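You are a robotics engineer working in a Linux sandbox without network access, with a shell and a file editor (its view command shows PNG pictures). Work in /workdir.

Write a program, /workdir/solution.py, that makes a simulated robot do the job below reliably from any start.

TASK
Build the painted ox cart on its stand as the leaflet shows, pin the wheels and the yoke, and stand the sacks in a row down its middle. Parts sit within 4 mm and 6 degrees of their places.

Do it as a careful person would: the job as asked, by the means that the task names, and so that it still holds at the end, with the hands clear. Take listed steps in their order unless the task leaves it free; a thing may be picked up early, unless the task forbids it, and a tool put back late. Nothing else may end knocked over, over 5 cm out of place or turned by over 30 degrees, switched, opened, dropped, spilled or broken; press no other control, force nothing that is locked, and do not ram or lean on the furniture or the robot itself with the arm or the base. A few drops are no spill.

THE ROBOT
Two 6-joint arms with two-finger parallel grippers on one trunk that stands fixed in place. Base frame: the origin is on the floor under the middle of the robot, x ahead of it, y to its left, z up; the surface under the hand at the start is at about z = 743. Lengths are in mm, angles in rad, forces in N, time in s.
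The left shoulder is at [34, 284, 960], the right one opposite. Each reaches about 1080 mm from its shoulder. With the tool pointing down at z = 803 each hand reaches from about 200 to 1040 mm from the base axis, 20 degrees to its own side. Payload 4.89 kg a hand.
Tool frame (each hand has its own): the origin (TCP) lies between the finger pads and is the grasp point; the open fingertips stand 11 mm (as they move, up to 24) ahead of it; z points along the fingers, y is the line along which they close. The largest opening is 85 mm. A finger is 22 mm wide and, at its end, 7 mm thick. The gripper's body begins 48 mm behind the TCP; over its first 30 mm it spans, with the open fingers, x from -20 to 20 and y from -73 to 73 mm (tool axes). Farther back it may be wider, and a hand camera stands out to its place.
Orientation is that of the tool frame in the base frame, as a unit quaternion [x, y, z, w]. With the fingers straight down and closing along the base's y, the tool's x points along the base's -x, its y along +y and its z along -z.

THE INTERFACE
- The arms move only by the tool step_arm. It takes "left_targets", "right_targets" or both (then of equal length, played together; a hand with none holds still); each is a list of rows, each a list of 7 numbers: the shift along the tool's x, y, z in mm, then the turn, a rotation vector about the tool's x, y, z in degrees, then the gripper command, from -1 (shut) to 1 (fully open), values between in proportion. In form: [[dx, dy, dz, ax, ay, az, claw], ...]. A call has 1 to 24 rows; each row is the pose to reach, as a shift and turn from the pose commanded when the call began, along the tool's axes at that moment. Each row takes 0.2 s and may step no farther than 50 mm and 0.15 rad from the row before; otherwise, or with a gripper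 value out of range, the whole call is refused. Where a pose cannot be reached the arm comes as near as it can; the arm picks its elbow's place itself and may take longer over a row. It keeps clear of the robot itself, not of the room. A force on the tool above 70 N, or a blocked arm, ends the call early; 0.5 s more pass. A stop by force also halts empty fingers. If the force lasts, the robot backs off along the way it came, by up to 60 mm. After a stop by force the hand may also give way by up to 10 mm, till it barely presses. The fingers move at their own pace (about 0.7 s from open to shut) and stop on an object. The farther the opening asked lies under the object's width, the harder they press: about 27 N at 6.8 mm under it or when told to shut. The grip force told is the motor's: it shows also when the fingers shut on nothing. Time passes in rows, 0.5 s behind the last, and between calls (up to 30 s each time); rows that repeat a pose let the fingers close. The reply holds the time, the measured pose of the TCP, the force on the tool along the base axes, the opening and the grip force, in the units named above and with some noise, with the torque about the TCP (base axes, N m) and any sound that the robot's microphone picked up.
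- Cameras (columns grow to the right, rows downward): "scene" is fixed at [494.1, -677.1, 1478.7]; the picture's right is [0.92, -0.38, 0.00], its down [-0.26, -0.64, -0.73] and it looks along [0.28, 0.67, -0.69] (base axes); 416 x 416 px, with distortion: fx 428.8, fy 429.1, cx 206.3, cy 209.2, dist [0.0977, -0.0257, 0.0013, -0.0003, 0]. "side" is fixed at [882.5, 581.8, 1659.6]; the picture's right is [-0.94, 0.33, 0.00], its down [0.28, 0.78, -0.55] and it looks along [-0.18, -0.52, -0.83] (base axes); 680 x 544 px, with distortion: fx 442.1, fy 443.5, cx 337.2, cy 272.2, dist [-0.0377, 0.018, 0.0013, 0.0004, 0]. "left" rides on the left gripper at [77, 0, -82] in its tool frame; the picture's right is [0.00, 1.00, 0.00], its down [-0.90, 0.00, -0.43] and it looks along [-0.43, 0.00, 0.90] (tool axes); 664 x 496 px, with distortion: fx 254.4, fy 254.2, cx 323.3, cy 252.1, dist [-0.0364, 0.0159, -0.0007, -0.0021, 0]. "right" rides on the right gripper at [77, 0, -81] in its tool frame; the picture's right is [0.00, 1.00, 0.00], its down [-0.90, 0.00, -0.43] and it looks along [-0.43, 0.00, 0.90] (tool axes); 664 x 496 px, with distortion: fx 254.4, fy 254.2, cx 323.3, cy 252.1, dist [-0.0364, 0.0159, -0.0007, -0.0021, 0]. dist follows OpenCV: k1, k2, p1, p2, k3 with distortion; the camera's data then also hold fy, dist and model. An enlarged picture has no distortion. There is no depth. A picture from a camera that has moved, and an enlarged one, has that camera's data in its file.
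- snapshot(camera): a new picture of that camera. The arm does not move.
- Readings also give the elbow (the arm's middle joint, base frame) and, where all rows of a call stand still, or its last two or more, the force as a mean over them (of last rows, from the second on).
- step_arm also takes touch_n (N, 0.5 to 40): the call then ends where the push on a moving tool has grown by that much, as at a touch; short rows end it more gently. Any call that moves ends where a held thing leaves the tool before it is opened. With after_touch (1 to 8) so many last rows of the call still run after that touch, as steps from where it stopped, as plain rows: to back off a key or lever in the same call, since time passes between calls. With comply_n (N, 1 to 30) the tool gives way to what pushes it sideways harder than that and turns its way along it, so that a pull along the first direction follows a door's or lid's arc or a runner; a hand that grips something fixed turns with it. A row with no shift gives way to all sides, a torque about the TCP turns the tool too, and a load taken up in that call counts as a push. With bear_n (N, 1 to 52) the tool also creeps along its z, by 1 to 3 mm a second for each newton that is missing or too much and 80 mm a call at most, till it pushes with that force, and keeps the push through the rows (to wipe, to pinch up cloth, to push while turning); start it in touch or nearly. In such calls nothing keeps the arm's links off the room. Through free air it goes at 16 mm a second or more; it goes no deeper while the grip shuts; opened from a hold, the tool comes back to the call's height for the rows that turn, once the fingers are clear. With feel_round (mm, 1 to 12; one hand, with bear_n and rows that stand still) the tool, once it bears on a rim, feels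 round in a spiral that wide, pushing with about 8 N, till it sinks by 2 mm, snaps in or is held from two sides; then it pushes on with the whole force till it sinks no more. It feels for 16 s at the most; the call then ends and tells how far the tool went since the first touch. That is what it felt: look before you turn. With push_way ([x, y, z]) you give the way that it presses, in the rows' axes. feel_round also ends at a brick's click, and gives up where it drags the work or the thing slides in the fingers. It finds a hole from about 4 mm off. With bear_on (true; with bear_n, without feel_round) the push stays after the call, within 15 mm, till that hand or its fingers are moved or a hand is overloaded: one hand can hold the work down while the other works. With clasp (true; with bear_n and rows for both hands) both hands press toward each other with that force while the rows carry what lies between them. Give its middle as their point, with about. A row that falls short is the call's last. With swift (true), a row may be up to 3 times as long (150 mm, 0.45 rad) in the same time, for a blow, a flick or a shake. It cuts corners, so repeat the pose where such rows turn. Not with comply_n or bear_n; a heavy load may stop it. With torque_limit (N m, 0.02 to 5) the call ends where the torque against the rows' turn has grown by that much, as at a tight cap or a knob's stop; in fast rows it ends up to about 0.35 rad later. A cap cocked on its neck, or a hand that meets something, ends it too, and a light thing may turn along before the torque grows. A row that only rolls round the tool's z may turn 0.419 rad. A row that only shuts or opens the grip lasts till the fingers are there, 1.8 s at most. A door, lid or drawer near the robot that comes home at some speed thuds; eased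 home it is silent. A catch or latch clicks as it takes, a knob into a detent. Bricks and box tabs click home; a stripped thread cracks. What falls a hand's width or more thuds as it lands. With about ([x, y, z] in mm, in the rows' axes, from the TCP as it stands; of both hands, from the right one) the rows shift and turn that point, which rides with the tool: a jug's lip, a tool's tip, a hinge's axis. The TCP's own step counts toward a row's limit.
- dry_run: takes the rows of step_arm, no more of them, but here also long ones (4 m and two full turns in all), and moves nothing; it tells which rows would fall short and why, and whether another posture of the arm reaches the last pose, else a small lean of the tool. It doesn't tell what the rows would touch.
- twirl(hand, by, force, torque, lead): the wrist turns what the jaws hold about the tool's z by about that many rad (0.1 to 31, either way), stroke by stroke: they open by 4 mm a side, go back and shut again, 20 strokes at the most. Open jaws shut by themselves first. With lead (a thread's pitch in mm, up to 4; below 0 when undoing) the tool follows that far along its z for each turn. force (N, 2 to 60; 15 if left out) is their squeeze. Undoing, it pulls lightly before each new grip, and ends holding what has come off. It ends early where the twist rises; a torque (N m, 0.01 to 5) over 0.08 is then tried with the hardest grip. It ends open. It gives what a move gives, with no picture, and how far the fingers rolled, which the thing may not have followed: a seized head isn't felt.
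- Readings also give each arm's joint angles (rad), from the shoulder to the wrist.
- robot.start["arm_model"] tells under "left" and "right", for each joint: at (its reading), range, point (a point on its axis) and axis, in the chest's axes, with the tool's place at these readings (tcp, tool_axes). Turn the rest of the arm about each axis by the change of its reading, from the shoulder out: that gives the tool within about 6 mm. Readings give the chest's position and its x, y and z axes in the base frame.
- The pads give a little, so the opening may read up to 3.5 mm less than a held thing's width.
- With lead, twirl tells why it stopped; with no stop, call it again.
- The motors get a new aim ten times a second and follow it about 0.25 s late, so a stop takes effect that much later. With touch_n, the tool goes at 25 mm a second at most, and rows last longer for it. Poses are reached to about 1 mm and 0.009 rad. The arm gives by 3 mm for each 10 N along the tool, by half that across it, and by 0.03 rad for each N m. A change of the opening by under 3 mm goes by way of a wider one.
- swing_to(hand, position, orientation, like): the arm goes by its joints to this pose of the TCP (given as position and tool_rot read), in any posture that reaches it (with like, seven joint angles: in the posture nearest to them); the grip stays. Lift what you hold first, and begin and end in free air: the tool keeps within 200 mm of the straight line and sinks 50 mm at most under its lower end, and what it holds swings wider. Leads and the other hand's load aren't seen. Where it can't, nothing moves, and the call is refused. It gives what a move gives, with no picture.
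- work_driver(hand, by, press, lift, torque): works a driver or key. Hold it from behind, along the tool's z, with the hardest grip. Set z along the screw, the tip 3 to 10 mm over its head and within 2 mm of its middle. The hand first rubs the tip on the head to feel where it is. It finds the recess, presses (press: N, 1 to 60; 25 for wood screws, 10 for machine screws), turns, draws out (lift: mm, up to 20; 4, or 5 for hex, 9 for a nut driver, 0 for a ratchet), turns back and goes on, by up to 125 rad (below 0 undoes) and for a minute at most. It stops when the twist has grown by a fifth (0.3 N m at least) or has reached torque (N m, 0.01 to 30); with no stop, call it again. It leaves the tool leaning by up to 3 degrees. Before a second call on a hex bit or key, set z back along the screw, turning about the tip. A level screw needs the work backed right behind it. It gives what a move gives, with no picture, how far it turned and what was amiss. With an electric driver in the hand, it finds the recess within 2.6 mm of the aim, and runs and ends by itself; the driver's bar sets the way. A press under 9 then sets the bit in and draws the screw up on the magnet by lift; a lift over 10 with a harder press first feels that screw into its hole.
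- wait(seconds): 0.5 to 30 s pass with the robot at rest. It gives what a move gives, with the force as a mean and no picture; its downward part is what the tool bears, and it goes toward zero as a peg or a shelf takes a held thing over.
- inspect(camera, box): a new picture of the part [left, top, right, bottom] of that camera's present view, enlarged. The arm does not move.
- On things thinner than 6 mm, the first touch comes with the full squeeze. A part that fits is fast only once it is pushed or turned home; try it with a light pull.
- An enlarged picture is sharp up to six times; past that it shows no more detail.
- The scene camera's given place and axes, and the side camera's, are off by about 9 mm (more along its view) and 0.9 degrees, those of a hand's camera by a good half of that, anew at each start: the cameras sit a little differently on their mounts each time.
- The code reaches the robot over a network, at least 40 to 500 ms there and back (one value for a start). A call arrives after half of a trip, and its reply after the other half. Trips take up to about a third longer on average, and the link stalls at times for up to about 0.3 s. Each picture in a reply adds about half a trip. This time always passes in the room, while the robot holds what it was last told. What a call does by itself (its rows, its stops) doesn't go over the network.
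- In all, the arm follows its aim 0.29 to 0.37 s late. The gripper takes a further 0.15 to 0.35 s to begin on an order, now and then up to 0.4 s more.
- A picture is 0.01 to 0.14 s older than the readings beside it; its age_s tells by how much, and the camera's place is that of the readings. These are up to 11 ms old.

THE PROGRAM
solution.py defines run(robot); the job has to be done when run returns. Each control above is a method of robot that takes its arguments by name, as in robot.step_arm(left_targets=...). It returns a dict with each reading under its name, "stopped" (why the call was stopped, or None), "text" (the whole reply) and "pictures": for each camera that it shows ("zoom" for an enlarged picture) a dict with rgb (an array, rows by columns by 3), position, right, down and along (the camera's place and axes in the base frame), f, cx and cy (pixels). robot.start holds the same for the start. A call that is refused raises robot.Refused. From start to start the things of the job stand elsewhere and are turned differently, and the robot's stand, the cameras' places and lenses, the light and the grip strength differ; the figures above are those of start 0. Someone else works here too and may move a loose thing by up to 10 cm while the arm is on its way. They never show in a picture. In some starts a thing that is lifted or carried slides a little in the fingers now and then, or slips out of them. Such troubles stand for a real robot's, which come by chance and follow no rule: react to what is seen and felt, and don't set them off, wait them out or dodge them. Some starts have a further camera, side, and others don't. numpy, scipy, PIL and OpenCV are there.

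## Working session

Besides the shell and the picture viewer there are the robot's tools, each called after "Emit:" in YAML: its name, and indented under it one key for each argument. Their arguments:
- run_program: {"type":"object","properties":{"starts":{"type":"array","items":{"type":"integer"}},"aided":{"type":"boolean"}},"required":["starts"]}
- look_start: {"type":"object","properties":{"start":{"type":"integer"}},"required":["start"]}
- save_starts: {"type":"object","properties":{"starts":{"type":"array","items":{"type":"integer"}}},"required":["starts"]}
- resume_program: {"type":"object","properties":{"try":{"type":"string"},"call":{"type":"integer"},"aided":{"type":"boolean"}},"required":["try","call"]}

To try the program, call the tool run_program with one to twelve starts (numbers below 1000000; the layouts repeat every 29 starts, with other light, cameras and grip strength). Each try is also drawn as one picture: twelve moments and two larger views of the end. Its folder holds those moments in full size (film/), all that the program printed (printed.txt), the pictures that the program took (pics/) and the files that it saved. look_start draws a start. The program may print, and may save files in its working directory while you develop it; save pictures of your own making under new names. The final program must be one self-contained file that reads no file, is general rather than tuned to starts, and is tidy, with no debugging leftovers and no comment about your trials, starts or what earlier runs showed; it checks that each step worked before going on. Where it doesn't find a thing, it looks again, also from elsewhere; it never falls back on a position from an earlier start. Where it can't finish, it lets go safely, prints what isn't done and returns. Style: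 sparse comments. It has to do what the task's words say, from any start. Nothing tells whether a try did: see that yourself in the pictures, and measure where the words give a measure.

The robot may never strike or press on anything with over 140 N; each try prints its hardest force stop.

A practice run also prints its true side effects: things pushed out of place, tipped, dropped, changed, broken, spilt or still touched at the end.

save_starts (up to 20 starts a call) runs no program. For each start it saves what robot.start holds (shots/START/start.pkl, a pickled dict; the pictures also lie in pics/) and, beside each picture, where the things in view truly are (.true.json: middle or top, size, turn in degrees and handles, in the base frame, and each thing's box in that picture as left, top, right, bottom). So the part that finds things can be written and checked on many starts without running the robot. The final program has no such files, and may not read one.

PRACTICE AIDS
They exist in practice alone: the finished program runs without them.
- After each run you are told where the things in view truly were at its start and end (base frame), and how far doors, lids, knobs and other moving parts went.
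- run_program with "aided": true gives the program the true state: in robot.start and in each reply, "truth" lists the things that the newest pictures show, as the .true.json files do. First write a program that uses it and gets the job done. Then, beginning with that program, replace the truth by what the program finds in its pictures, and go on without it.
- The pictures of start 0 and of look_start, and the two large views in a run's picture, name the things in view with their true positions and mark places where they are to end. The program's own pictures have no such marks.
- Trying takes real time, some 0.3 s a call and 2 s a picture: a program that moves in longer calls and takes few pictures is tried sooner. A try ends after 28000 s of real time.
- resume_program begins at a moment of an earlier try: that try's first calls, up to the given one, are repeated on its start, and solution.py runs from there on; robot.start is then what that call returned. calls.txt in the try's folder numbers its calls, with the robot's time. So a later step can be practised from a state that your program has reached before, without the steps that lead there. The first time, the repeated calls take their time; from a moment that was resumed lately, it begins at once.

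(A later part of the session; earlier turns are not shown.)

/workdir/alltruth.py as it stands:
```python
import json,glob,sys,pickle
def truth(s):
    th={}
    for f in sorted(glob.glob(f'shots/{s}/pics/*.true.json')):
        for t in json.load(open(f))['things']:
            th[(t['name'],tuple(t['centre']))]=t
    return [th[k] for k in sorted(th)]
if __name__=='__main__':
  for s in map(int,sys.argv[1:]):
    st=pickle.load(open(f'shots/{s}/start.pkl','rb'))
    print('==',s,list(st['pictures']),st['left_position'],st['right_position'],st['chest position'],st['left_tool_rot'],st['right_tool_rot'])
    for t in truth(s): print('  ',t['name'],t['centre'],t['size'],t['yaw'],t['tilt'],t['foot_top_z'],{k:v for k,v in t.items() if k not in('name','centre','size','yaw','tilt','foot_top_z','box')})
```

View /tmp/a.png

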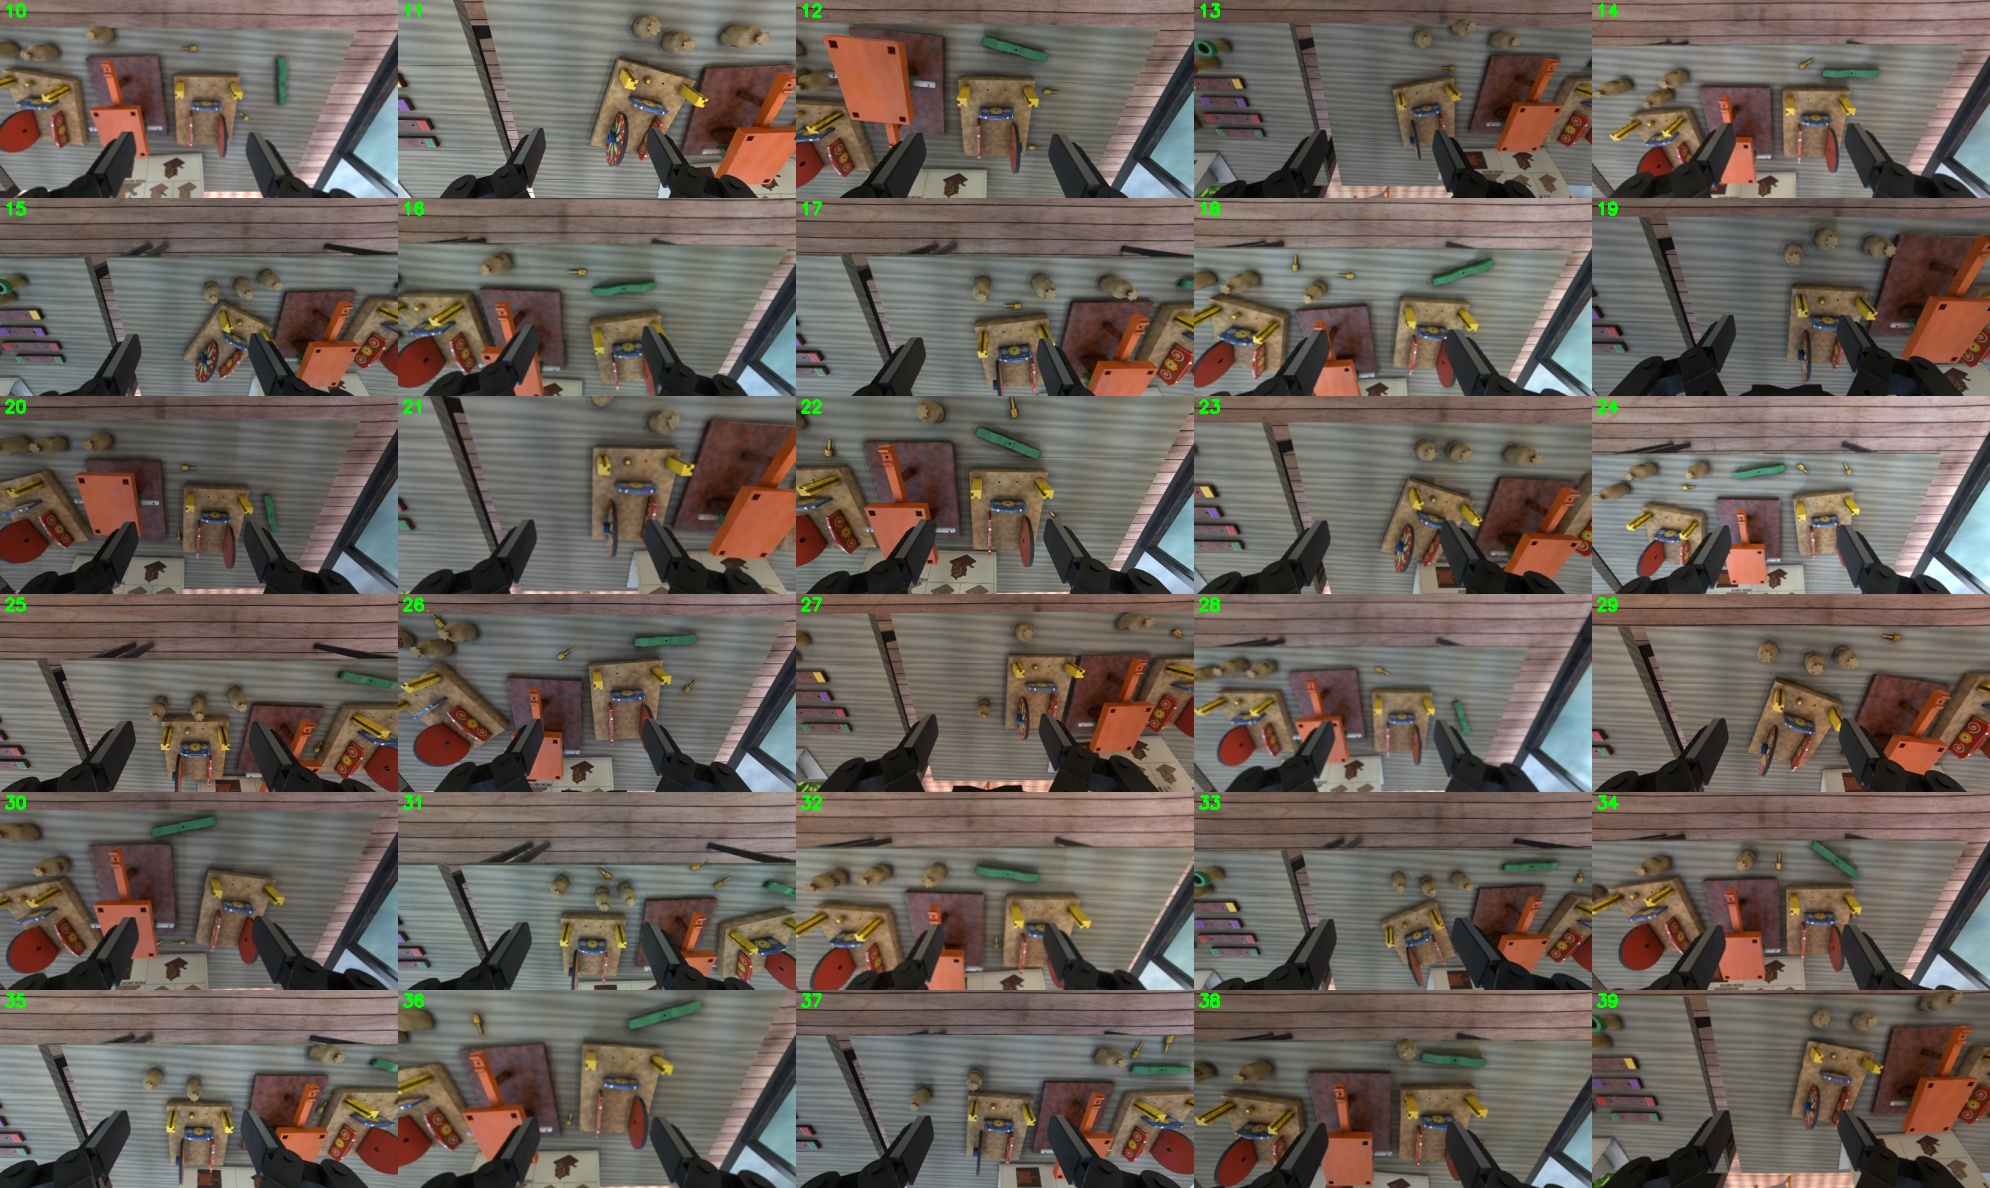

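```bash
mkdir -p /workdir/src; cd /workdir; cat > src/a_head.py <<'E'
"""Builds the painted ox cart: stakes, gates and sides, wheels, pins, yoke and sacks."""
import itertools

import cv2
import numpy as np
from scipy import ndimage
from scipy.spatial.transform import Rotation

HANDS = ('left', 'right')
UP = np.array([0.0, 0.0, 1.0])


# ---------------------------------------------------------------- poses (4 x 4, mm)

def pose(p=(0, 0, 0), R=None):
    T = np.eye(4)
    T[:3, 3] = p
    if R is not None:
        T[:3, :3] = R
    return T


def shift(x=0.0, y=0.0, z=0.0):
    return pose((x, y, z))


def turn(axis, degrees):
    i, j = {'x': (1, 2), 'y': (2, 0), 'z': (0, 1)}[axis]
    c, s = np.cos(np.radians(degrees)), np.sin(np.radians(degrees))
    T = np.eye(4)
    T[i, i], T[i, j], T[j, i], T[j, j] = c, -s, s, c
    return T


def inv(T):
    return pose(-T[:3, :3].T @ T[:3, 3], T[:3, :3].T)


def apply(T, P):
    return np.asarray(P, float) @ T[:3, :3].T + T[:3, 3]


def twist(v):
    """Pose from a shift in mm and a rotation vector in degrees."""
    return pose(v[:3], Rotation.from_rotvec(v[3:], degrees=True).as_matrix())


def untwist(T):
    return np.r_[T[:3, 3], Rotation.from_matrix(T[:3, :3]).as_rotvec(degrees=True)]


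def apart(A, B):
    """Distance in mm and angle in degrees between two poses."""
    v = untwist(inv(A) @ B)
    return np.linalg.norm(v[:3]), np.linalg.norm(v[3:])


def moved(T, d):
    return pose(d) @ T


def unit(v):
    return v / np.maximum(np.linalg.norm(v, axis=-1, keepdims=True), 1e-12)


def angle(a, b):
    return np.degrees(np.arccos(np.clip(unit(a) @ unit(b), -1, 1)))


def heading(T):
    return np.degrees(np.arctan2(T[1, 0], T[0, 0]))


E
cat > src/b_mesh.py <<'E'
# ---------------------------------------------------------------- shapes

def rect(x0, x1, y0, y1):
    return np.array([(x0, y0), (x1, y0), (x1, y1), (x0, y1)], float)


def circle(r, n=24, x=0.0, y=0.0):
    a = np.arange(n) * 2 * np.pi / n
    return np.c_[x + r * np.cos(a), y + r * np.sin(a)]


class Mesh:
    """Faces, which hide what is behind them, and edges, which are looked for in pictures."""

    def __init__(self):
        self.tris, self.normals = np.zeros((0, 3, 3)), np.zeros((0, 3))
        self.edges, self.colours = np.zeros((0, 4, 3)), np.zeros(0, int)

    def add(self, tris, normals, edges, colour, T):
        T = np.eye(4) if T is None else T
        R = T[:3, :3]
        tris = np.reshape(tris, (-1, 3, 3))
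        self.tris = np.concatenate([self.tris, apply(T, tris)])
        self.normals = np.concatenate([self.normals, np.reshape(normals, (-1, 3)) @ R.T])
        edges = np.reshape(edges, (-1, 4, 3))
        edges = np.concatenate([apply(T, edges[:, :2]), edges[:, 2:] @ R.T], 1)
        self.edges = np.concatenate([self.edges, edges])
        self.colours = np.concatenate([self.colours, np.broadcast_to(colour, len(edges))])
        corners = np.concatenate([self.tris.reshape(-1, 3), self.edges[:, 0]])
        self.low, self.high = corners.min(0), corners.max(0)
        self.middle, self.radius = (self.low + self.high) / 2, np.linalg.norm(self.high - self.low) / 2
        return self

    def join(self, other, T=None):
        return self.add(other.tris, other.normals, other.edges, other.colours, T)

    def loft(self, rings, colour, T=None, plain=False):
        """Solid through (outline, z) rings from the bottom up; outlines run anticlockwise."""
        P = np.array([np.c_[ring, np.full(len(ring), z)] for ring, z in rings])
        Q = np.roll(P, -1, 1)
        sides = unit(np.cross(Q[1:] - P[:-1], P[1:] - Q[:-1]))
        n = P.shape[1]
        around = np.concatenate([np.tile(-UP, (1, n, 1)), sides, np.tile(UP, (1, n, 1))])
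        edges = np.concatenate([np.stack([P, Q, around[:-1], around[1:]], 2),
                                np.stack([P[:-1], P[1:], sides, np.roll(sides, 1, 1)], 2)])
        tris = [np.stack([P[:-1], Q[:-1], Q[1:]], 2), np.stack([P[:-1], Q[1:], P[1:]], 2)]
        normals = [sides, sides]
        for ring, normal in ((P[0, ::-1], -UP), (P[-1], UP)):
            tris.append(np.stack([np.tile(ring[0], (n - 2, 1)), ring[1:-1], ring[2:]], 1))
            normals.append(np.tile(normal, (n - 2, 1)))
        return self.add(np.concatenate([t.reshape(-1, 3, 3) for t in tris]),
                        np.concatenate([v.reshape(-1, 3) for v in normals]),
                        [] if plain else edges, colour, T)

    def prism(self, outline, z0, z1, colour, T=None, plain=False):
        return self.loft([(outline, z0), (outline, z1)], colour, T, plain)

    def box(self, x0, x1, y0, y1, z0, z1, colour, T=None, plain=False):
        return self.prism(rect(x0, x1, y0, y1), z0, z1, colour, T, plain)

    def lathe(self, profile, colour, T=None, n=24):
        return self.loft([(circle(r, n), z) for r, z in profile], colour, T)

    def hole(self, outline, z, T=None):
        """The rim of a hole in a face that looks along +z."""
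        P = np.c_[outline, np.full(len(outline), z)]
        Q = np.roll(P, -1, 0)
        inward = unit(np.cross(UP, Q - P))
        return self.add([], [], np.stack([P, Q, np.tile(UP, (len(P), 1)), inward], 1), HOLE, T)

    def hides(self, T, eye, points, slack=0.6):
        """Which of the points the solid at T covers, seen from eye."""
        back = inv(T)
        eye = apply(back, eye)
        rays = apply(back, points) - eye
        far = np.linalg.norm(rays, axis=1)
        rays /= far[:, None]
        out = np.zeros(len(points), bool)
        near = np.linalg.norm(np.cross(rays, self.middle - eye), axis=1) < self.radius
        a, b, c = (self.tris - eye).transpose(1, 0, 2)
        depth = (a * self.normals).sum(1)
        front = depth < 0
        if not (near.any() and front.any()):
            return out
        a, b, c, depth, normals = a[front], b[front], c[front], depth[front], self.normals[front]
        rays = rays[near]
        s = [rays @ np.cross(u, v).T for u, v in ((a, b), (b, c), (c, a))]
        facing = rays @ normals.T
        before = (facing < 0) & (facing * far[near, None] < depth - slack * np.abs(facing) - 0.02)
        # Fans over a hollow outline cancel by their winding.
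        winding = ((s[0] < 0) & (s[1] < 0) & (s[2] < 0)).astype(int) - ((s[0] > 0) & (s[1] > 0) & (s[2] > 0))
        out[near] = (winding * before).sum(1) > 0
        return out


E
cat > src/c_view.py <<'E'
# ---------------------------------------------------------------- pictures

PLAIN, HOLE, ORANGE, YELLOW, RED, BLUE, GREEN, BRASS, TAN, DARK = range(10)
NOMINAL_MOUNT = pose((77, 0, -81.5), np.array([[0, -0.903, -0.43], [1, 0, 0], [0, -0.43, 0.903]]))


class View:
    """A picture without distortion, with the camera's given pose."""

    def __init__(self, picture, camera):
        rgb = np.ascontiguousarray(picture['rgb'])
        self.f, self.centre = float(picture['f']), np.array([picture['cx'], picture['cy']], float)
        self.size = np.array(rgb.shape[1::-1])
        if picture.get('dist') is not None:
            K = np.array([[self.f, 0, self.centre[0]], [0, picture.get('fy', self.f), self.centre[1]], [0, 0, 1]])
            square = K.copy()
            square[1, 1] = self.f
            maps = cv2.initUndistortRectifyMap(K, np.array(picture['dist'], float), None, square,
                                               tuple(self.size), cv2.CV_32FC1)
            rgb = cv2.remap(rgb, *maps, cv2.INTER_CUBIC, borderMode=cv2.BORDER_REPLICATE)
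        self.rgb = rgb.astype(np.float32)
        axes = np.c_[picture['right'], picture['down'], picture['along']]
        self.given = pose(picture['position'], Rotation.from_matrix(axes).as_matrix())
        self.camera = camera
        self.blockers = []
        self.maps = {}

    @property
    def pose(self):
        return self.given @ self.camera.error

    def pixels(self, local):
        return self.centre + self.f * local[..., :2] / np.maximum(local[..., 2:], 1.0)

    def project(self, P):
        return self.pixels(apply(inv(self.pose), P))

    def inside(self, uv, margin=0):
        return np.all((uv > margin) & (uv < self.size - 1 - margin), -1)

    def on_level(self, uv, z):
        """Where the rays through these pixels meet the level z."""
        uv = np.asarray(uv, float)
        T = self.pose
        rays = np.concatenate([(uv - self.centre) / self.f, np.ones(uv.shape[:-1] + (1,))], -1) @ T[:3, :3].T
        return T[:3, 3] + rays * (z - T[2, 3]) / np.minimum(rays[..., 2:], -1e-3)

    def sees(self, P, solids=()):
        seen = self.inside(self.project(P), 3) & (apply(inv(self.pose), P)[:, 2] > 20)
        for mesh, T in list(solids) + self.blockers:
            if seen.any():
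                seen[seen] = ~mesh.hides(T, self.pose[:3, 3], P[seen])
        return seen


def sample(image, uv):
    uv = uv.astype(np.float32)
    return cv2.remap(image, uv[..., 0], uv[..., 1], cv2.INTER_LINEAR, borderMode=cv2.BORDER_REPLICATE)


def outline(view, mesh, T, solids=(), spacing=7.0):
    """Points on the mesh's visible edges: their places on the mesh, pixels, outward normals and colours."""
    to_camera = inv(view.pose) @ T
    eye = inv(to_camera)[:3, 3]
    a, b, n1, n2 = mesh.edges.transpose(1, 0, 2)
    ray = unit(eye - (a + b) / 2)
    f1, f2 = (ray * n1).sum(1), (ray * n2).sum(1)
    rim = (f1 > 0) != (f2 > 0)
    crease = (np.minimum(f1, f2) > 0.08) & ((n1 * n2).sum(1) < 0.75)
    keep = np.where(mesh.colours == HOLE, f1 > 0.1, rim | crease)
    keep &= (apply(to_camera, a)[:, 2] > 20) & (apply(to_camera, b)[:, 2] > 20)
    a, b, out = a[keep], b[keep], (n1 + n2)[keep]
    colours = np.where(rim | (mesh.colours == HOLE), mesh.colours, PLAIN)[keep]
    ua, ub = view.pixels(apply(to_camera, a)), view.pixels(apply(to_camera, b))
    length = np.minimum(np.linalg.norm(ub - ua, axis=1), 1500)
    ends = np.cumsum(length)
    at = np.arange(spacing / 2, ends[-1] if len(ends) else 0, spacing)
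    i = np.searchsorted(ends, at)
    share = np.clip(1 - (ends[i] - at) / length[i], 0.08, 0.92)[:, None]
    P = a[i] + share * (b[i] - a[i])
    uv = view.pixels(apply(to_camera, P))
    normal = unit(ub - ua)[i] @ np.array([[0, 1.0], [-1, 0]])
    outward = view.pixels(apply(to_camera, P + 0.2 * out[i])) - uv
    normal[(normal * outward).sum(1) < 0] *= -1
    seen = view.sees(apply(T, P), [(mesh, T), *solids])
    return P[seen], uv[seen], normal[seen], colours[i][seen]


E
cat > dev.py <<'E'
import pickle,glob,json,sys,os,time
import numpy as np
np.set_printoptions(precision=2,suppress=True,linewidth=200)
def load(*names):
    g=sys._getframe(1).f_globals
    for f in sorted(glob.glob('/workdir/src/*.py')):
        if not names or os.path.basename(f)[0] in names[0]: exec(compile(open(f).read(),f,'exec'),g)
E
cat > /tmp/g1.py <<'E'
from dev import *; load('abc')
from PIL import Image
from scipy.optimize import least_squares
class Cam: error=np.eye(4)
cam=Cam()
D='runs/006_start0/'
V={}
for d in pickle.load(open(D+'log.pkl','rb')):
    d['rgb']=np.array(Image.open(D+d['name']+'.png')); V[d['name']]=View(d,cam)
# hand-picked hole centres
obs={'s0z':{(-1,-1):(140,55),(-1,1):(468,59),(1,-1):(222,388),(1,1):(434,390)},
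 's3z':{(-1,1):(806-664,179),(1,1):(1187-664,182),(-1,-1):(857-664,299),(1,-1):(1133-664,299)},
 's4z':{(1,1):(1712-1328,17),(-1,1):(1455-1328,300),(1,-1):(1879-1328,181)}}
def res(x):
    cam.error=twist(x[:6]);T=shift(*x[6:9])@turn('z',x[9])
    return np.concatenate([V[n].project(apply(T,[k[0]*x[10],k[1]*x[11],0]))-uv for n in obs for k,uv in obs[n].items()]+[x[:3]/5,x[3:6]/.5])
r=least_squares(res,[0]*6+[850,10,863,-8,70,48]);print(r.x,r.fun);res(r.x)
T=shift(*r.x[6:9])@turn('z',r.x[9])
def tri(*o,F=T):
    f=lambda P:np.concatenate([V[n].project(P)-uv for n,uv in o])
    s=least_squares(f,[800,0,800]);return apply(inv(F),s.x),np.abs(s.fun).max().round(1)
print('tongue hole',tri(('s2t',(979-664,774-496)),('s5t',(1685-1328,701-496))))
print('lug',tri(('s2t',(1041-664,676-496)),('s5t',(1590-1328,672-496))))
print('axle hole',tri(('s0a',(363,1245-992)),('s3a',(964-664,1230-992)),('s4a',(1616-1328,1231-992))))
print('axle end',tri(('s0a',(421,1234-992)),('s3a',(964-664,1143-992))))
print('block',tri(('s3a',(1026-664,1410-992)),('s4a',(1787-1328,1297-992))))
print('corner',tri(('s3z',(761-664,156)),('s4z',(1411-1328,297))))
print('corner low',tri(('s3z',(779-664,114)),('s0h',(437,553-496))))
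pickle.dump((cam.error,T),open('/tmp/cal.pkl','wb'))
E
PYTHONPATH=. python3 /tmp/g1.py
```

```text
Traceback (most recent call last):
  File "/tmp/g1.py", line 1, in <module>
    from dev import *; load('abc')
                       ~~~~^^^^^^^
  File "/workdir/dev.py", line 7, in load
    if not names or os.path.basename(f)[0] in names[0]: exec(compile(open(f).read(),f,'exec'),g)
                                                        ~~~~^^^^^^^^^^^^^^^^^^^^^^^^^^^^^^^^^^^^
  File "/workdir/src/a_head.py", line 4, in <module>
    import cv2
ModuleNotFoundError: No module named 'cv2'
```

```bash
cd /workdir; echo $PYTHONPATH; cat > py <<'E'
#!/bin/bash
PYTHONPATH=$PYTHONPATH:/workdir OMP_NUM_THREADS=1 OPENBLAS_NUM_THREADS=1 exec python3 "$@"
E
chmod +x py; ./py /tmp/g1.py
```

```text
[  1.61  -0.43   6.4   -0.08   0.56  -0.01 848.29   7.12 861.52  -8.58  69.74  47.77] [-0.06 -0.32 -0.29  0.08  0.96  0.36 -0.38 -0.37  0.58  0.34 -0.56 -0.43 -0.06 -0.07  0.53  0.52  0.16 -1.68 -0.04  0.33 -0.52  1.6   0.32 -0.09  1.28 -0.16  1.12 -0.02]
tongue hole (array([-180.16,   -0.96,  -22.24]), np.float64(0.0))
lug (array([-194.44,    7.88,  -18.69]), np.float64(0.8))
axle hole (array([ -0.16,  95.61, -29.06]), np.float64(1.6))
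axle end (array([ -0.55, 109.14, -33.45]), np.float64(1.9))
block (array([ 11.73,  60.96, -21.53]), np.float64(0.4))
corner (array([-79.46,  63.88,   3.03]), np.float64(1.7))
corner low (array([-82.7 ,  60.26, -21.38]), np.float64(0.5))
```

```bash
cd /workdir; cat > /tmp/c1.py <<'E'
from dev import *; load('abc')
from alltruth import truth
class Cam: error=np.eye(4)
H=np.zeros((128,180))
S={}
for s in range(40):
    st=pickle.load(open(f'shots/{s}/start.pkl','rb'))
    for h in HANDS:
        v=View(st['pictures'][h],Cam())
        uv=np.stack(np.meshgrid(np.arange(664),np.arange(496)),-1)
        P=v.on_level(uv,743)
        m=(P[...,0]>540)&(P[...,0]<930)&(abs(P[...,1])<550)&(v.rgb.max(-1)>50)
        c=v.rgb[m];sat=1-c.min(1)/c.max(1)
        w=np.median(c[sat<0.25],0)
        if s<8: print(s,h,w,w/w.mean())
        hsv=cv2.cvtColor(v.rgb/(w/w.mean())/255,cv2.COLOR_RGB2HSV)
        H+=np.histogram2d(hsv[m][:,1],(hsv[m][:,0]+60)%360,[128,180],[[0,1],[0,360]])[0]
        for t in json.load(open(f'shots/{s}/pics/000_{h}.true.json'))['things']:
            l,tp,r,b=t['box'];q=hsv[max(tp,0):b+1,max(l,0):r+1].reshape(-1,3)
            q=q[q[:,2]>.15]
            if len(q)>20: S.setdefault(t['name'],[]).append(q)
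def show(H,name):
    im=cv2.applyColorMap((np.log1p(H)/np.log1p(H.max())*255).astype(np.uint8),cv2.COLORMAP_INFERNO)
    im=cv2.resize(im,(720,256),interpolation=0)
    for x in range(0,360,20): cv2.putText(im,str(x-60),(x*2,250),0,.35,(255,255,255));cv2.line(im,(x*2,0),(x*2,255),(90,90,90))
    for y in range(1,5): cv2.line(im,(0,int(y*51.2)),(719,int(y*51.2)),(90,90,90))
    cv2.putText(im,name,(300,20),0,.6,(0,255,0),2);return im[:,:640]
I=[show(H,'all')]
for n,q in S.items():
    q=np.concatenate(q);I.append(show(np.histogram2d(q[:,1],(q[:,0]+60)%360,[128,180],[[0,1],[0,360]])[0],n))
cv2.imwrite('/tmp/a.png',np.vstack([np.hstack(I[i:i+3]) for i in range(0,9,3)]))
E
./py /tmp/c1.py
```

```text
0 left [113. 108.  97.] [1.07 1.02 0.92]Traceback (most recent call last):
  File "/tmp/c1.py", line 19, in <module>
    l,tp,r,b=t['box'];q=hsv[max(tp,0):b+1,max(l,0):r+1].reshape(-1,3)
             ~^^^^^^^
KeyError: 'box'
```

View /tmp/a.png

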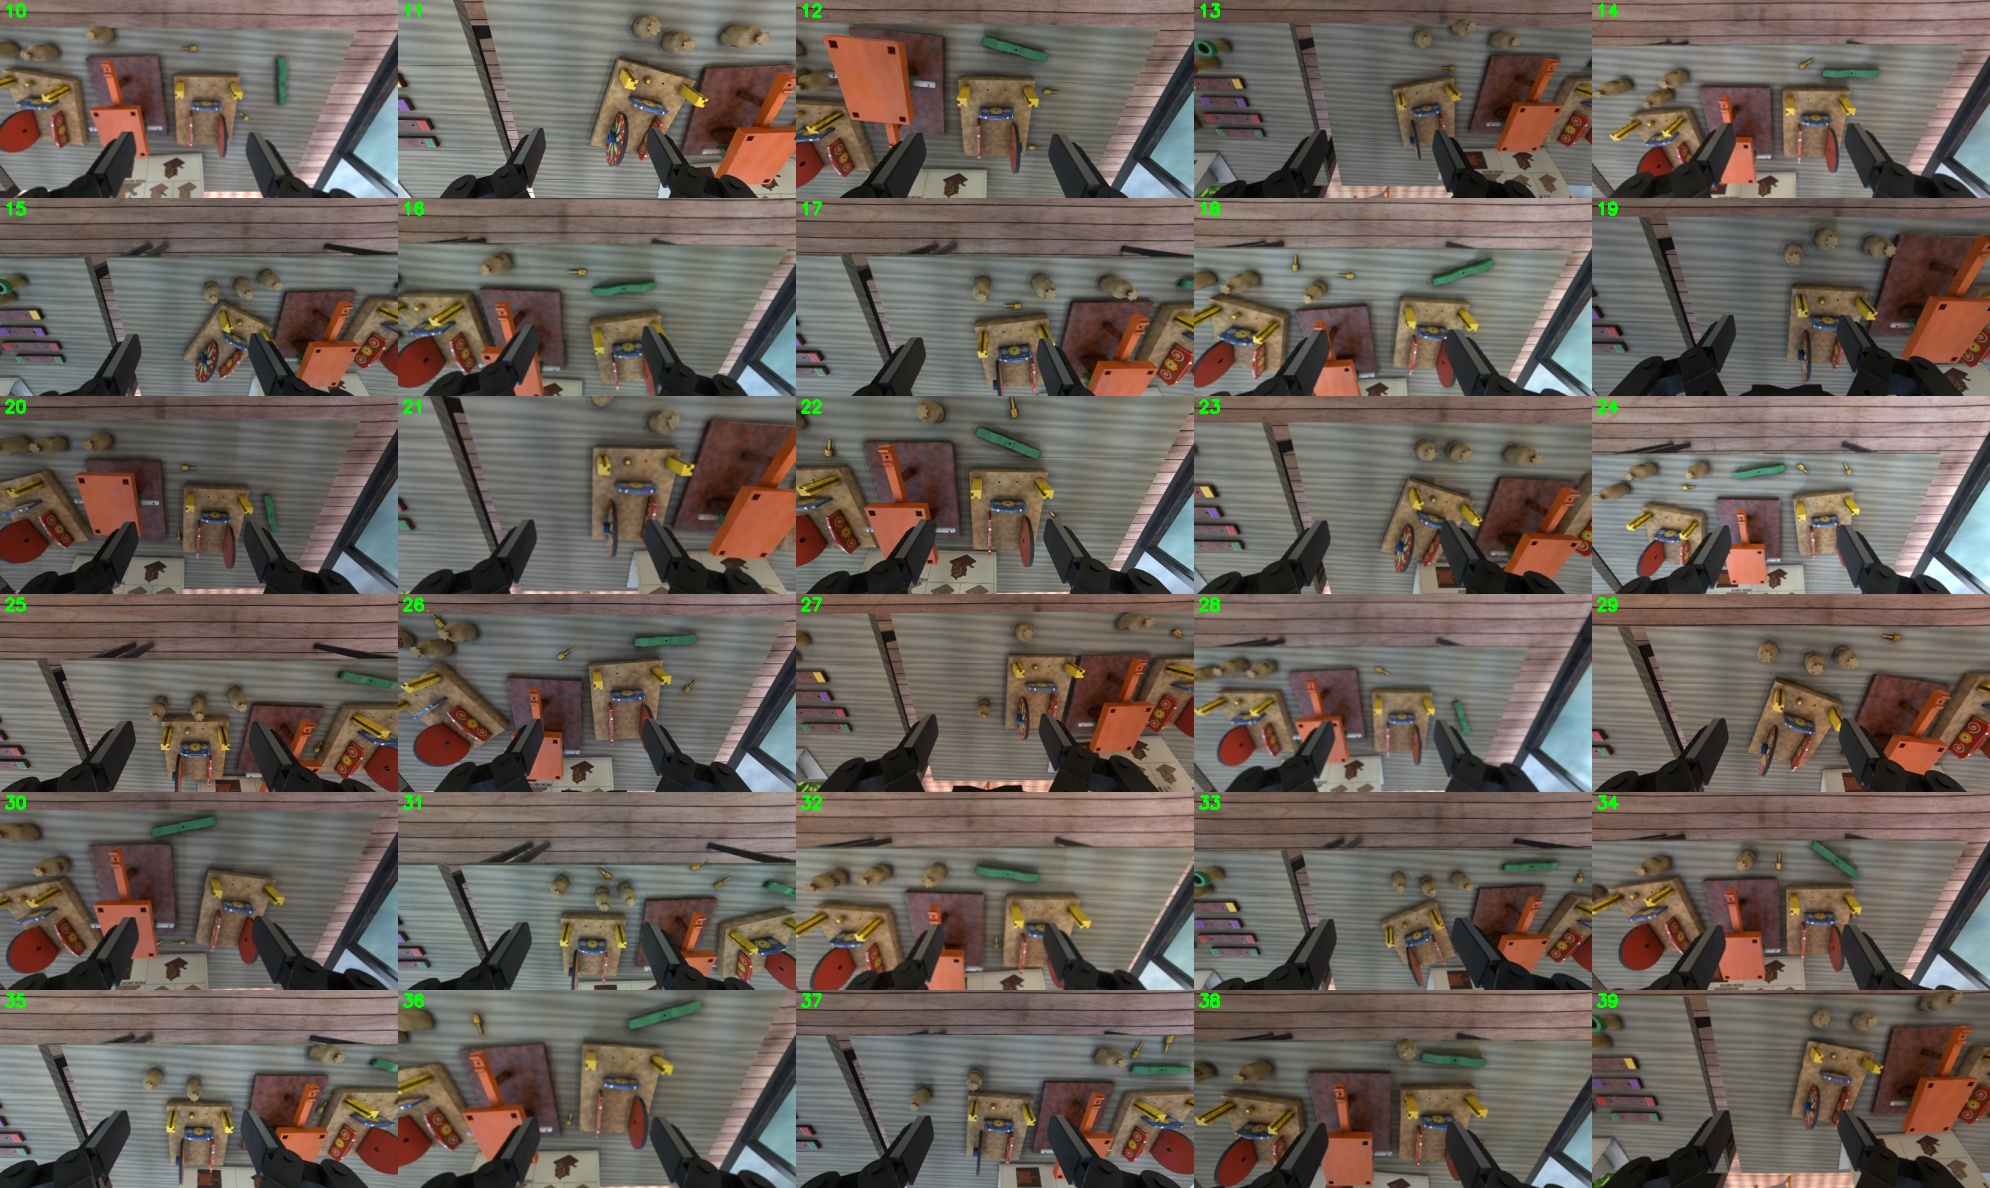

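```bash
cd /workdir; sed -i "s/            l,tp,r,b=t\['box'\]/            if 'box' not in t: continue\n            l,tp,r,b=t['box']/" /tmp/c1.py; ./py /tmp/c1.py && cp /tmp/a.png /tmp/b.png
```

```text
0 left [113. 108.  97.] [1.07 1.02 0.92]
0 right [102. 101.  92.] [1.04 1.03 0.94]
1 left [121. 120. 114.] [1.02 1.01 0.96]
1 right [110. 113. 109.] [0.99 1.02 0.98]
2 left [113. 113. 103.] [1.03 1.03 0.94]
2 right [113. 111. 100.] [1.05 1.03 0.93]
3 left [116. 120. 116.] [0.99 1.02 0.99]
3 right [132. 134. 132.] [0.99 1.01 0.99]
4 left [124. 119. 111.] [1.05 1.01 0.94]
4 right [97. 97. 91.] [1.02 1.02 0.96]
5 left [94. 94. 86.] [1.03 1.03 0.94]
5 right [112. 118. 111.] [0.99 1.04 0.98]
6 left [103. 104.  99.] [1.01 1.02 0.97]
6 right [108. 109. 104.] [1.01 1.02 0.97]
7 left [109. 106.  98.] [1.04 1.02 0.94]
7 right [106. 113. 111.] [0.96 1.03 1.01]
```

View /tmp/b.png

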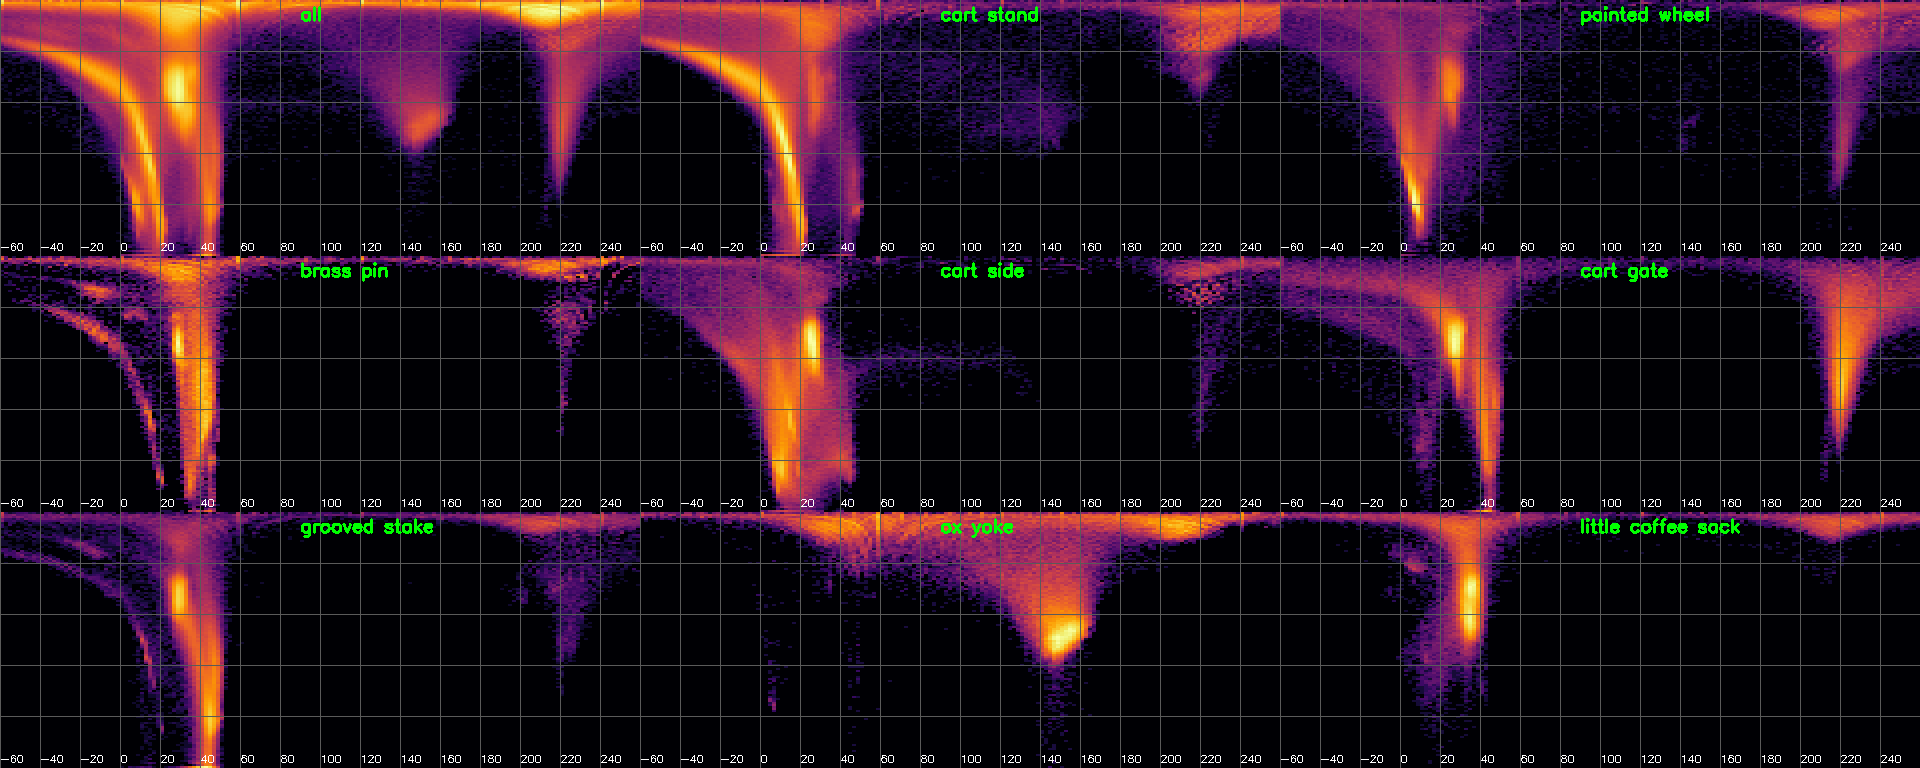

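```bash
cd /workdir; python3 - <<'E'
s=open('src/c_view.py').read()
s=s.replace("""NOMINAL_MOUNT =""","""# hue from, hue to, least saturation, most saturation, least brightness
TINTS = {ORANGE: (2, 24, 0.42, 2, 60), YELLOW: (36, 56, 0.5, 2, 35), RED: (-20, 15, 0.4, 2, 25),
         BLUE: (205, 235, 0.33, 2, 25), GREEN: (110, 175, 0.22, 2, 20), BRASS: (29, 52, 0.45, 2, 30),
         TAN: (21, 44, 0.17, 0.62, 30)}
NOMINAL_MOUNT =""")
s=s.replace("""    def sees(self""","""    def tint(self, colour):
        \"\"\"How much each pixel has this colour, from 0 to 1.\"\"\"
        if not self.maps:
            smooth = cv2.GaussianBlur(self.rgb, (0, 0), 0.8) / self.camera.white
            hue, self.maps['sat'], self.maps['value'] = cv2.split(cv2.cvtColor(smooth, cv2.COLOR_RGB2HSV))
            self.maps['hue'] = (hue + 90) % 360 - 90
        if colour not in self.maps:
            hue, sat, value = (self.maps[k] for k in ('hue', 'sat', 'value'))
            if colour == DARK:
                level = ramp(0.25 - sat, 0.1) * ramp(75 - value, 30)
            else:
                h0, h1, s0, s1, v0 = TINTS[colour]
                level = (ramp(np.minimum(hue - h0, h1 - hue), 6) * ramp(np.minimum(sat - s0, s1 - sat), 0.14)
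                         * ramp(value - v0, 20))
            self.maps[colour] = level.astype(np.float32)
        return self.maps[colour]

    def sees(self""")
s=s.replace("""def sample(image""","""def ramp(x, width):
    return np.clip(0.5 + x / width, 0, 1)


def sample(image""")
s=s.replace("""    return P[seen], uv[seen], normal[seen], colours[i][seen]
""","""    return P[seen], uv[seen], normal[seen], colours[i][seen]


def find_edges(view, uv, normal, colours, reach):
    \"\"\"How far along each normal the edge lies in the picture, in pixels, and how clear it is.\"\"\"
    step = max(0.5, reach / 10)
    s = np.arange(-2.0 * reach - 3 * step, 2.0 * reach + 3.5 * step, step)
    line = uv[:, None] + s[None, :, None] * normal[:, None]
    side = 1.5 * normal[:, None, ::-1] * [1, -1]
    rgb = sum(sample(view.rgb, line + k * side) for k in (-1, 0, 1)) / 3
    rgb = np.sqrt(rgb + 10) * 20
    contrast = np.linalg.norm(ndimage.gaussian_filter1d(rgb, 1.4, axis=1, order=1), axis=2) * 3.5
    response = contrast / (contrast + 30)
    for colour in set(colours) & set(TINTS):
        k = colours == colour
        level = sample(view.tint(colour), line[k])
        width = max(2, int(round(2.5 / step)))
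        inner = ndimage.uniform_filter1d(level, width, axis=1)
        inner, outer = np.roll(inner, width, 1), np.roll(inner, -width, 1)
        response[k] *= 0.3 + 0.7 * np.clip(1.3 * (inner - outer), 0, 1) + 0.15 * inner
    response[colours == PLAIN] *= 0.6
    peak = (contrast >= np.roll(contrast, 1, 1)) & (contrast > np.roll(contrast, -1, 1)) & (contrast > 5)
    score = response * peak * np.exp(-0.5 * (s / reach) ** 2) * view.inside(line, 1) * (np.abs(s) <= 2 * reach)
    j = np.clip(score.argmax(1), 1, len(s) - 2)
    i = np.arange(len(j))
    a, b, c = contrast[i, j - 1], contrast[i, j], contrast[i, j + 1]
    offset = s[j] + step * np.clip(0.5 * (a - c) / np.minimum(a - 2 * b + c, -1e-6), -1, 1)
    return offset, response[i, j] * (score[i, j] > 0)


def adjust(sightings, arrange, spread, reaches, spacing=7.0):
    \"\"\"Least squares on edges.

    sightings are (view, mesh, solids). arrange(x) gives the mesh's pose in each of them and may set
    the cameras' errors. x starts at zero, from where it is expected to stray by about spread.
    reaches are the search widths in mm, round by round. Gives x, its covariance, the share of the
    edges that the pictures bear out, and their number.
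    \"\"\"
    spread = np.asarray(spread, float)
    x = np.zeros(len(spread))
    covariance, support, count = np.diag(spread ** 2), 0.0, 0

    def across(x):
        poses = arrange(x)
        return np.concatenate([(sightings[k][0].project(apply(poses[k], P)) * n).sum(1) for k, P, n in found])

    for reach_mm in reaches:
        found, goal, clear, width = [], [], [], []
        for k, ((view, mesh, solids), T) in enumerate(zip(sightings, arrange(x))):
            P, uv, normal, colours = outline(view, mesh, T, solids, spacing)
            if len(P):
                scale = view.f / np.median(apply(inv(view.pose) @ T, P)[:, 2])
                reach = float(np.clip(reach_mm * scale, 1.3, 60))
                offset, response = find_edges(view, uv, normal, colours, reach)
                found.append((k, P, normal))
                goal.append((uv * normal).sum(1) + offset)
                clear.append(response)
                width.append(np.full(len(P), reach))
        if not found:
            break
        goal, clear, width = map(np.concatenate, (goal, clear, width))
        now = across(x)
        J = np.stack([across(x + 0.01 * e) - now for e in np.eye(len(x))], 1) / 0.01
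        dx = np.zeros(len(x))
        for narrow in (1.5, 1.0, 0.7, 0.5, 0.4, 0.4):
            miss = goal - now - J @ dx
            weight = clear / (1 + (miss / (narrow * width)) ** 2) ** 2 / np.maximum(width, 2.0) ** 2
            H = J.T @ (weight[:, None] * J) + np.diag(spread ** -2)
            dx = np.linalg.solve(H, J.T @ (weight * (goal - now)) - x / spread ** 2)
        x += dx
        miss = goal - now - J @ dx
        covariance, count = np.linalg.inv(H), len(goal)
        support = float(np.mean((np.abs(miss) < 0.7 * width) * np.minimum(clear / 0.25, 1)))
    arrange(x)
    return x, covariance, support, count
""")
open('src/c_view.py','w').write(s)
E
cat >> dev.py <<'E'
class Cam:
    def __init__(s): s.error=np.eye(4); s.white=np.float32([1.04,1.02,.94])
def loadviews(D,g,cams=None):
    from PIL import Image
    cams=cams or {h:Cam() for h in('left','right')};V={}
    for d in pickle.load(open(D+'/log.pkl','rb')):
        d['rgb']=np.array(Image.open(D+'/'+d['name']+'.png')); V[d['name']]=g['View'](d,cams[d['cam']]); V[d['name']].read=d['read']
    return V,cams
def draw(g,view,things,name=None,solids=()):
    import cv2
    im=np.clip(view.rgb[...,::-1],0,255).astype(np.uint8).copy()
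    for mesh,T in things:
        P,uv,n,c=g['outline'](view,mesh,T,[t for t in things if t[0] is not mesh or t[1] is not T]+list(solids),4.0)
        for p in uv: im[int(round(p[1])),int(round(p[0]))]=(255,255,0); cv2.circle(im,(int(p[0]*16),int(p[1]*16)),10,(255,255,0),-1,cv2.LINE_AA,4)
    if name: cv2.putText(im,name,(4,16),0,.55,(0,255,0),2)
    return np.pad(im,((0,max(0,496-im.shape[0])),(0,max(0,664-im.shape[1])),(0,0)))[:496,:664]
def sheet(I,cols=3,out='/tmp/a.png',scale=1):
    import cv2
    I=list(I)
    while len(I)%cols: I.append(I[0]*0)
    im=np.vstack([np.hstack(I[i:i+cols]) for i in range(0,len(I),cols)])
    cv2.imwrite(out,im if scale==1 else cv2.resize(im,None,fx=scale,fy=scale,interpolation=cv2.INTER_AREA))
def shapefit(g,views,build,p0,free,reaches,cams=(),intr=False,say=True):
    """build(p)->list of (mesh,T); free: names"""
    p=dict(p0); from scipy.optimize import least_squares
    for reach in reaches:
        th=build(p);obs=[]
        for v in views:
            for k,(m,T) in enumerate(th):
                P,uv,n,c=g['outline'](v,m,T,th[:k]+th[k+1:],5.0)
                if not len(P): continue
                a,b=m.edges[:,0],m.edges[:,1];d=b-a
                t=np.clip(((P[:,None]-a)*d).sum(2)/np.maximum((d*d).sum(1),1e-9),0,1)
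                i=np.linalg.norm(a+t[...,None]*d-P[:,None],axis=2).argmin(1);t=t[np.arange(len(P)),i]
                sc=v.f/np.median(np.linalg.norm(g['apply'](T,P)-v.pose[:3,3],axis=1));r=float(np.clip(reach*sc,1.3,60))
                o,w=g['find_edges'](v,uv,n,c,r);obs.append((v,k,i,t[:,None],n,(uv*n).sum(1)+o,np.sqrt(w),r))
        E0=[c.error.copy() for c in cams];n0=len(free)
        def res(x,raw=False):
            q=dict(p);q.update({f:p[f]+x[j] for j,f in enumerate(free)});th=build(q)
            for j,c in enumerate(cams): c.error=E0[j]@g['twist'](x[n0+6*j:n0+6*j+6])
            out=[]
            for v,k,i,t,n,goal,w,r in obs:
                m,T=th[k];P=m.edges[i,0]*(1-t)+m.edges[i,1]*t
                e=(v.project(g['apply'](T,P))*n).sum(1)-goal
                out.append(e[w>.4] if raw else e*w/r)
            return out if raw else np.concatenate(out+[x*.05])
        s=least_squares(res,np.zeros(n0+6*len(cams)),loss='cauchy',f_scale=.3,diff_step=None,max_nfev=12)
        e=res(s.x,True);p.update({f:p[f]+s.x[j] for j,f in enumerate(free)})
    if say:
        print('median |res| px',np.median(np.abs(np.concatenate(e))).round(2),[float(np.median(np.abs(k)).round(2)) for k in e if len(k)][:40])
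        print({f:round(float(p[f]),2) for f in free},[g['untwist'](c.error) for c in cams])
    return p
E
cat > /tmp/g2.py <<'E'
from dev import *; load('abc')
g=globals()
V,cams=loadviews('runs/006_start0',g)
cams['left'].error,T=pickle.load(open('/tmp/cal.pkl','rb'))
fing=Mesh().box(-13,13,41,75,-48,14,DARK).box(-13,13,-75,-41,-48,14,DARK).box(-38,38,-75,75,-100,-40,DARK)
for v in V.values(): v.blockers=[(fing,v.given@inv(NOMINAL_MOUNT))]
def build(p):
    class o: pass
    o.__dict__ if 0 else None
    for k,v in p.items(): setattr(o,k,v)
    m=Mesh().box(-o.L,o.L,-o.W,o.W,-o.H,0,ORANGE)
    for i in(1,-1):
        for j in(1,-1): m.hole(rect(-o.h,o.h,-o.h,o.h)+[i*o.hx,j*o.hy],0)
    m.box(o.t0,-60,-o.tw,o.tw,o.tz0,o.tz1,ORANGE)
    for i in (1,-1): m.box(o.tx+i*o.lc-o.lw,o.tx+i*o.lc+o.lw,-o.tw,o.tw,o.tz1,o.lz,ORANGE)
    m.hole(circle(o.tr,16,o.tx),o.tz1)
    m.box(-o.bx,o.bx,-o.by,o.by,o.bz,-o.H,GREEN)
    m.lathe([(o.ar-2,-o.al),(o.ar,-o.al+o.at),(o.ar,o.al-o.at),(o.ar-2,o.al)],PLAIN,shift(0,0,o.az)@turn('x',90),32)
    for j in (1,-1):
        c=circle(o.pr,16);P=np.c_[c[:,0],c[:,1]+j*o.py,o.az+np.sqrt(o.ar**2-c[:,0]**2)];Q=np.roll(P,-1,0)
        m.add([],[],np.stack([P,Q,np.tile(UP,(16,1)),unit(np.cross(UP,Q-P))],1),HOLE,None)
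    m.box(o.p0,o.p1,-o.pw,o.pw,-120,o.pz,PLAIN)
    return [(m,shift(o.x,o.y,o.z)@turn('z',o.yaw)@turn('x',o.rx)@turn('y',o.ry))]
p=dict(x=T[0,3],y=T[1,3],z=T[2,3],yaw=heading(T),rx=0,ry=0,L=82,W=60,H=22,h=6.4,hx=69.8,hy=47.8,t0=-200,tw=9,tz0=-40,tz1=-22,tx=-180,lc=12,lw=2.5,lz=-17,tr=2.8,bx=11,by=62,bz=-44,ar=6,al=109,at=4,az=-34,pr=2.8,py=96,p0=-192,p1=90,pw=107,pz=-108)
views=[v for n,v in V.items() if n[0]=='s']
p=shapefit(g,views,build,p,'x y z yaw L W H h hx hy'.split(),[2,1,.5],[cams['left']])
p=shapefit(g,views,build,p,'p0 p1 pw pz'.split(),[5,3])
p=shapefit(g,views,build,p,list(p),[2,1,.5,.3,.2],[cams['left']])
pickle.dump((cams['left'].error,p),open('/tmp/cal2.pkl','wb'))
sheet([draw(g,V[n],build(p),n) for n in 's2 s4z s2t s5t s3a s4a'.split()])
E
time ./py /tmp/g2.py && cp /tmp/a.png /tmp/b.png
```

```text
median |res| px 0.48 [0.27, 0.36, 0.34, 1.28, 0.34, 0.33, 1.03, 0.54, 0.27, 1.46, 0.36, 0.33, 1.23, 0.56, 0.4, 0.22, 0.51, 0.45, 0.39, 0.42, 1.3, 0.34, 0.38, 0.86]
{'x': 848.44, 'y': 6.77, 'z': 862.41, 'yaw': -8.3, 'L': 82.75, 'W': 60.93, 'H': 21.35, 'h': 6.23, 'hx': 69.83, 'hy': 47.99} [array([ 0.8 , -0.55,  5.41, -0.3 ,  0.79, -0.17])]
median |res| px 0.47 [0.27, 0.38, 0.95, 0.55, 0.36, 0.31, 1.23, 0.44, 0.12, 0.98, 0.46, 0.23, 0.94, 0.31, 0.38, 0.16, 0.66, 0.93, 0.9, 0.52, 1.19, 0.3, 0.34, 1.32]
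{'p0': -194.77, 'p1': 90.02, 'pw': 105.06, 'pz': -105.97} []
median |res| px 0.3 [0.2, 0.23, 0.19, 0.23, 0.3, 0.18, 0.29, 0.43, 0.2, 0.28, 0.35, 0.22, 0.59, 0.35, 0.43, 0.26, 0.31, 0.14, 0.66, 0.27, 0.49, 0.28, 0.32, 0.32]
{'x': 848.43, 'y': 6.85, 'z': 862.35, 'yaw': -8.31, 'rx': -0.08, 'ry': 0.02, 'L': 82.67, 'W': 60.86, 'H': 21.33, 'h': 6.26, 'hx': 69.81, 'hy': 47.95, 't0': -199.93, 'tw': 8.97, 'tz0': -39.58, 'tz1': -22.17, 'tx': -179.99, 'lc': 11.97, 'lw': 2.25, 'lz': -17.66, 'tr': 2.68, 'bx': 11.71, 'by': 61.01, 'bz': -48.55, 'ar': 5.96, 'al': 108.87, 'at': 3.15, 'az': -34.55, 'pr': 2.51, 'py': 95.85, 'p0': -194.48, 'p1': 89.67, 'pw': 104.68, 'pz': -105.43} [array([ 0.88, -0.83,  5.64, -0.36,  0.77, -0.16])]
real	0m13.131s
user	0m12.633s
sys	0m0.424s
```

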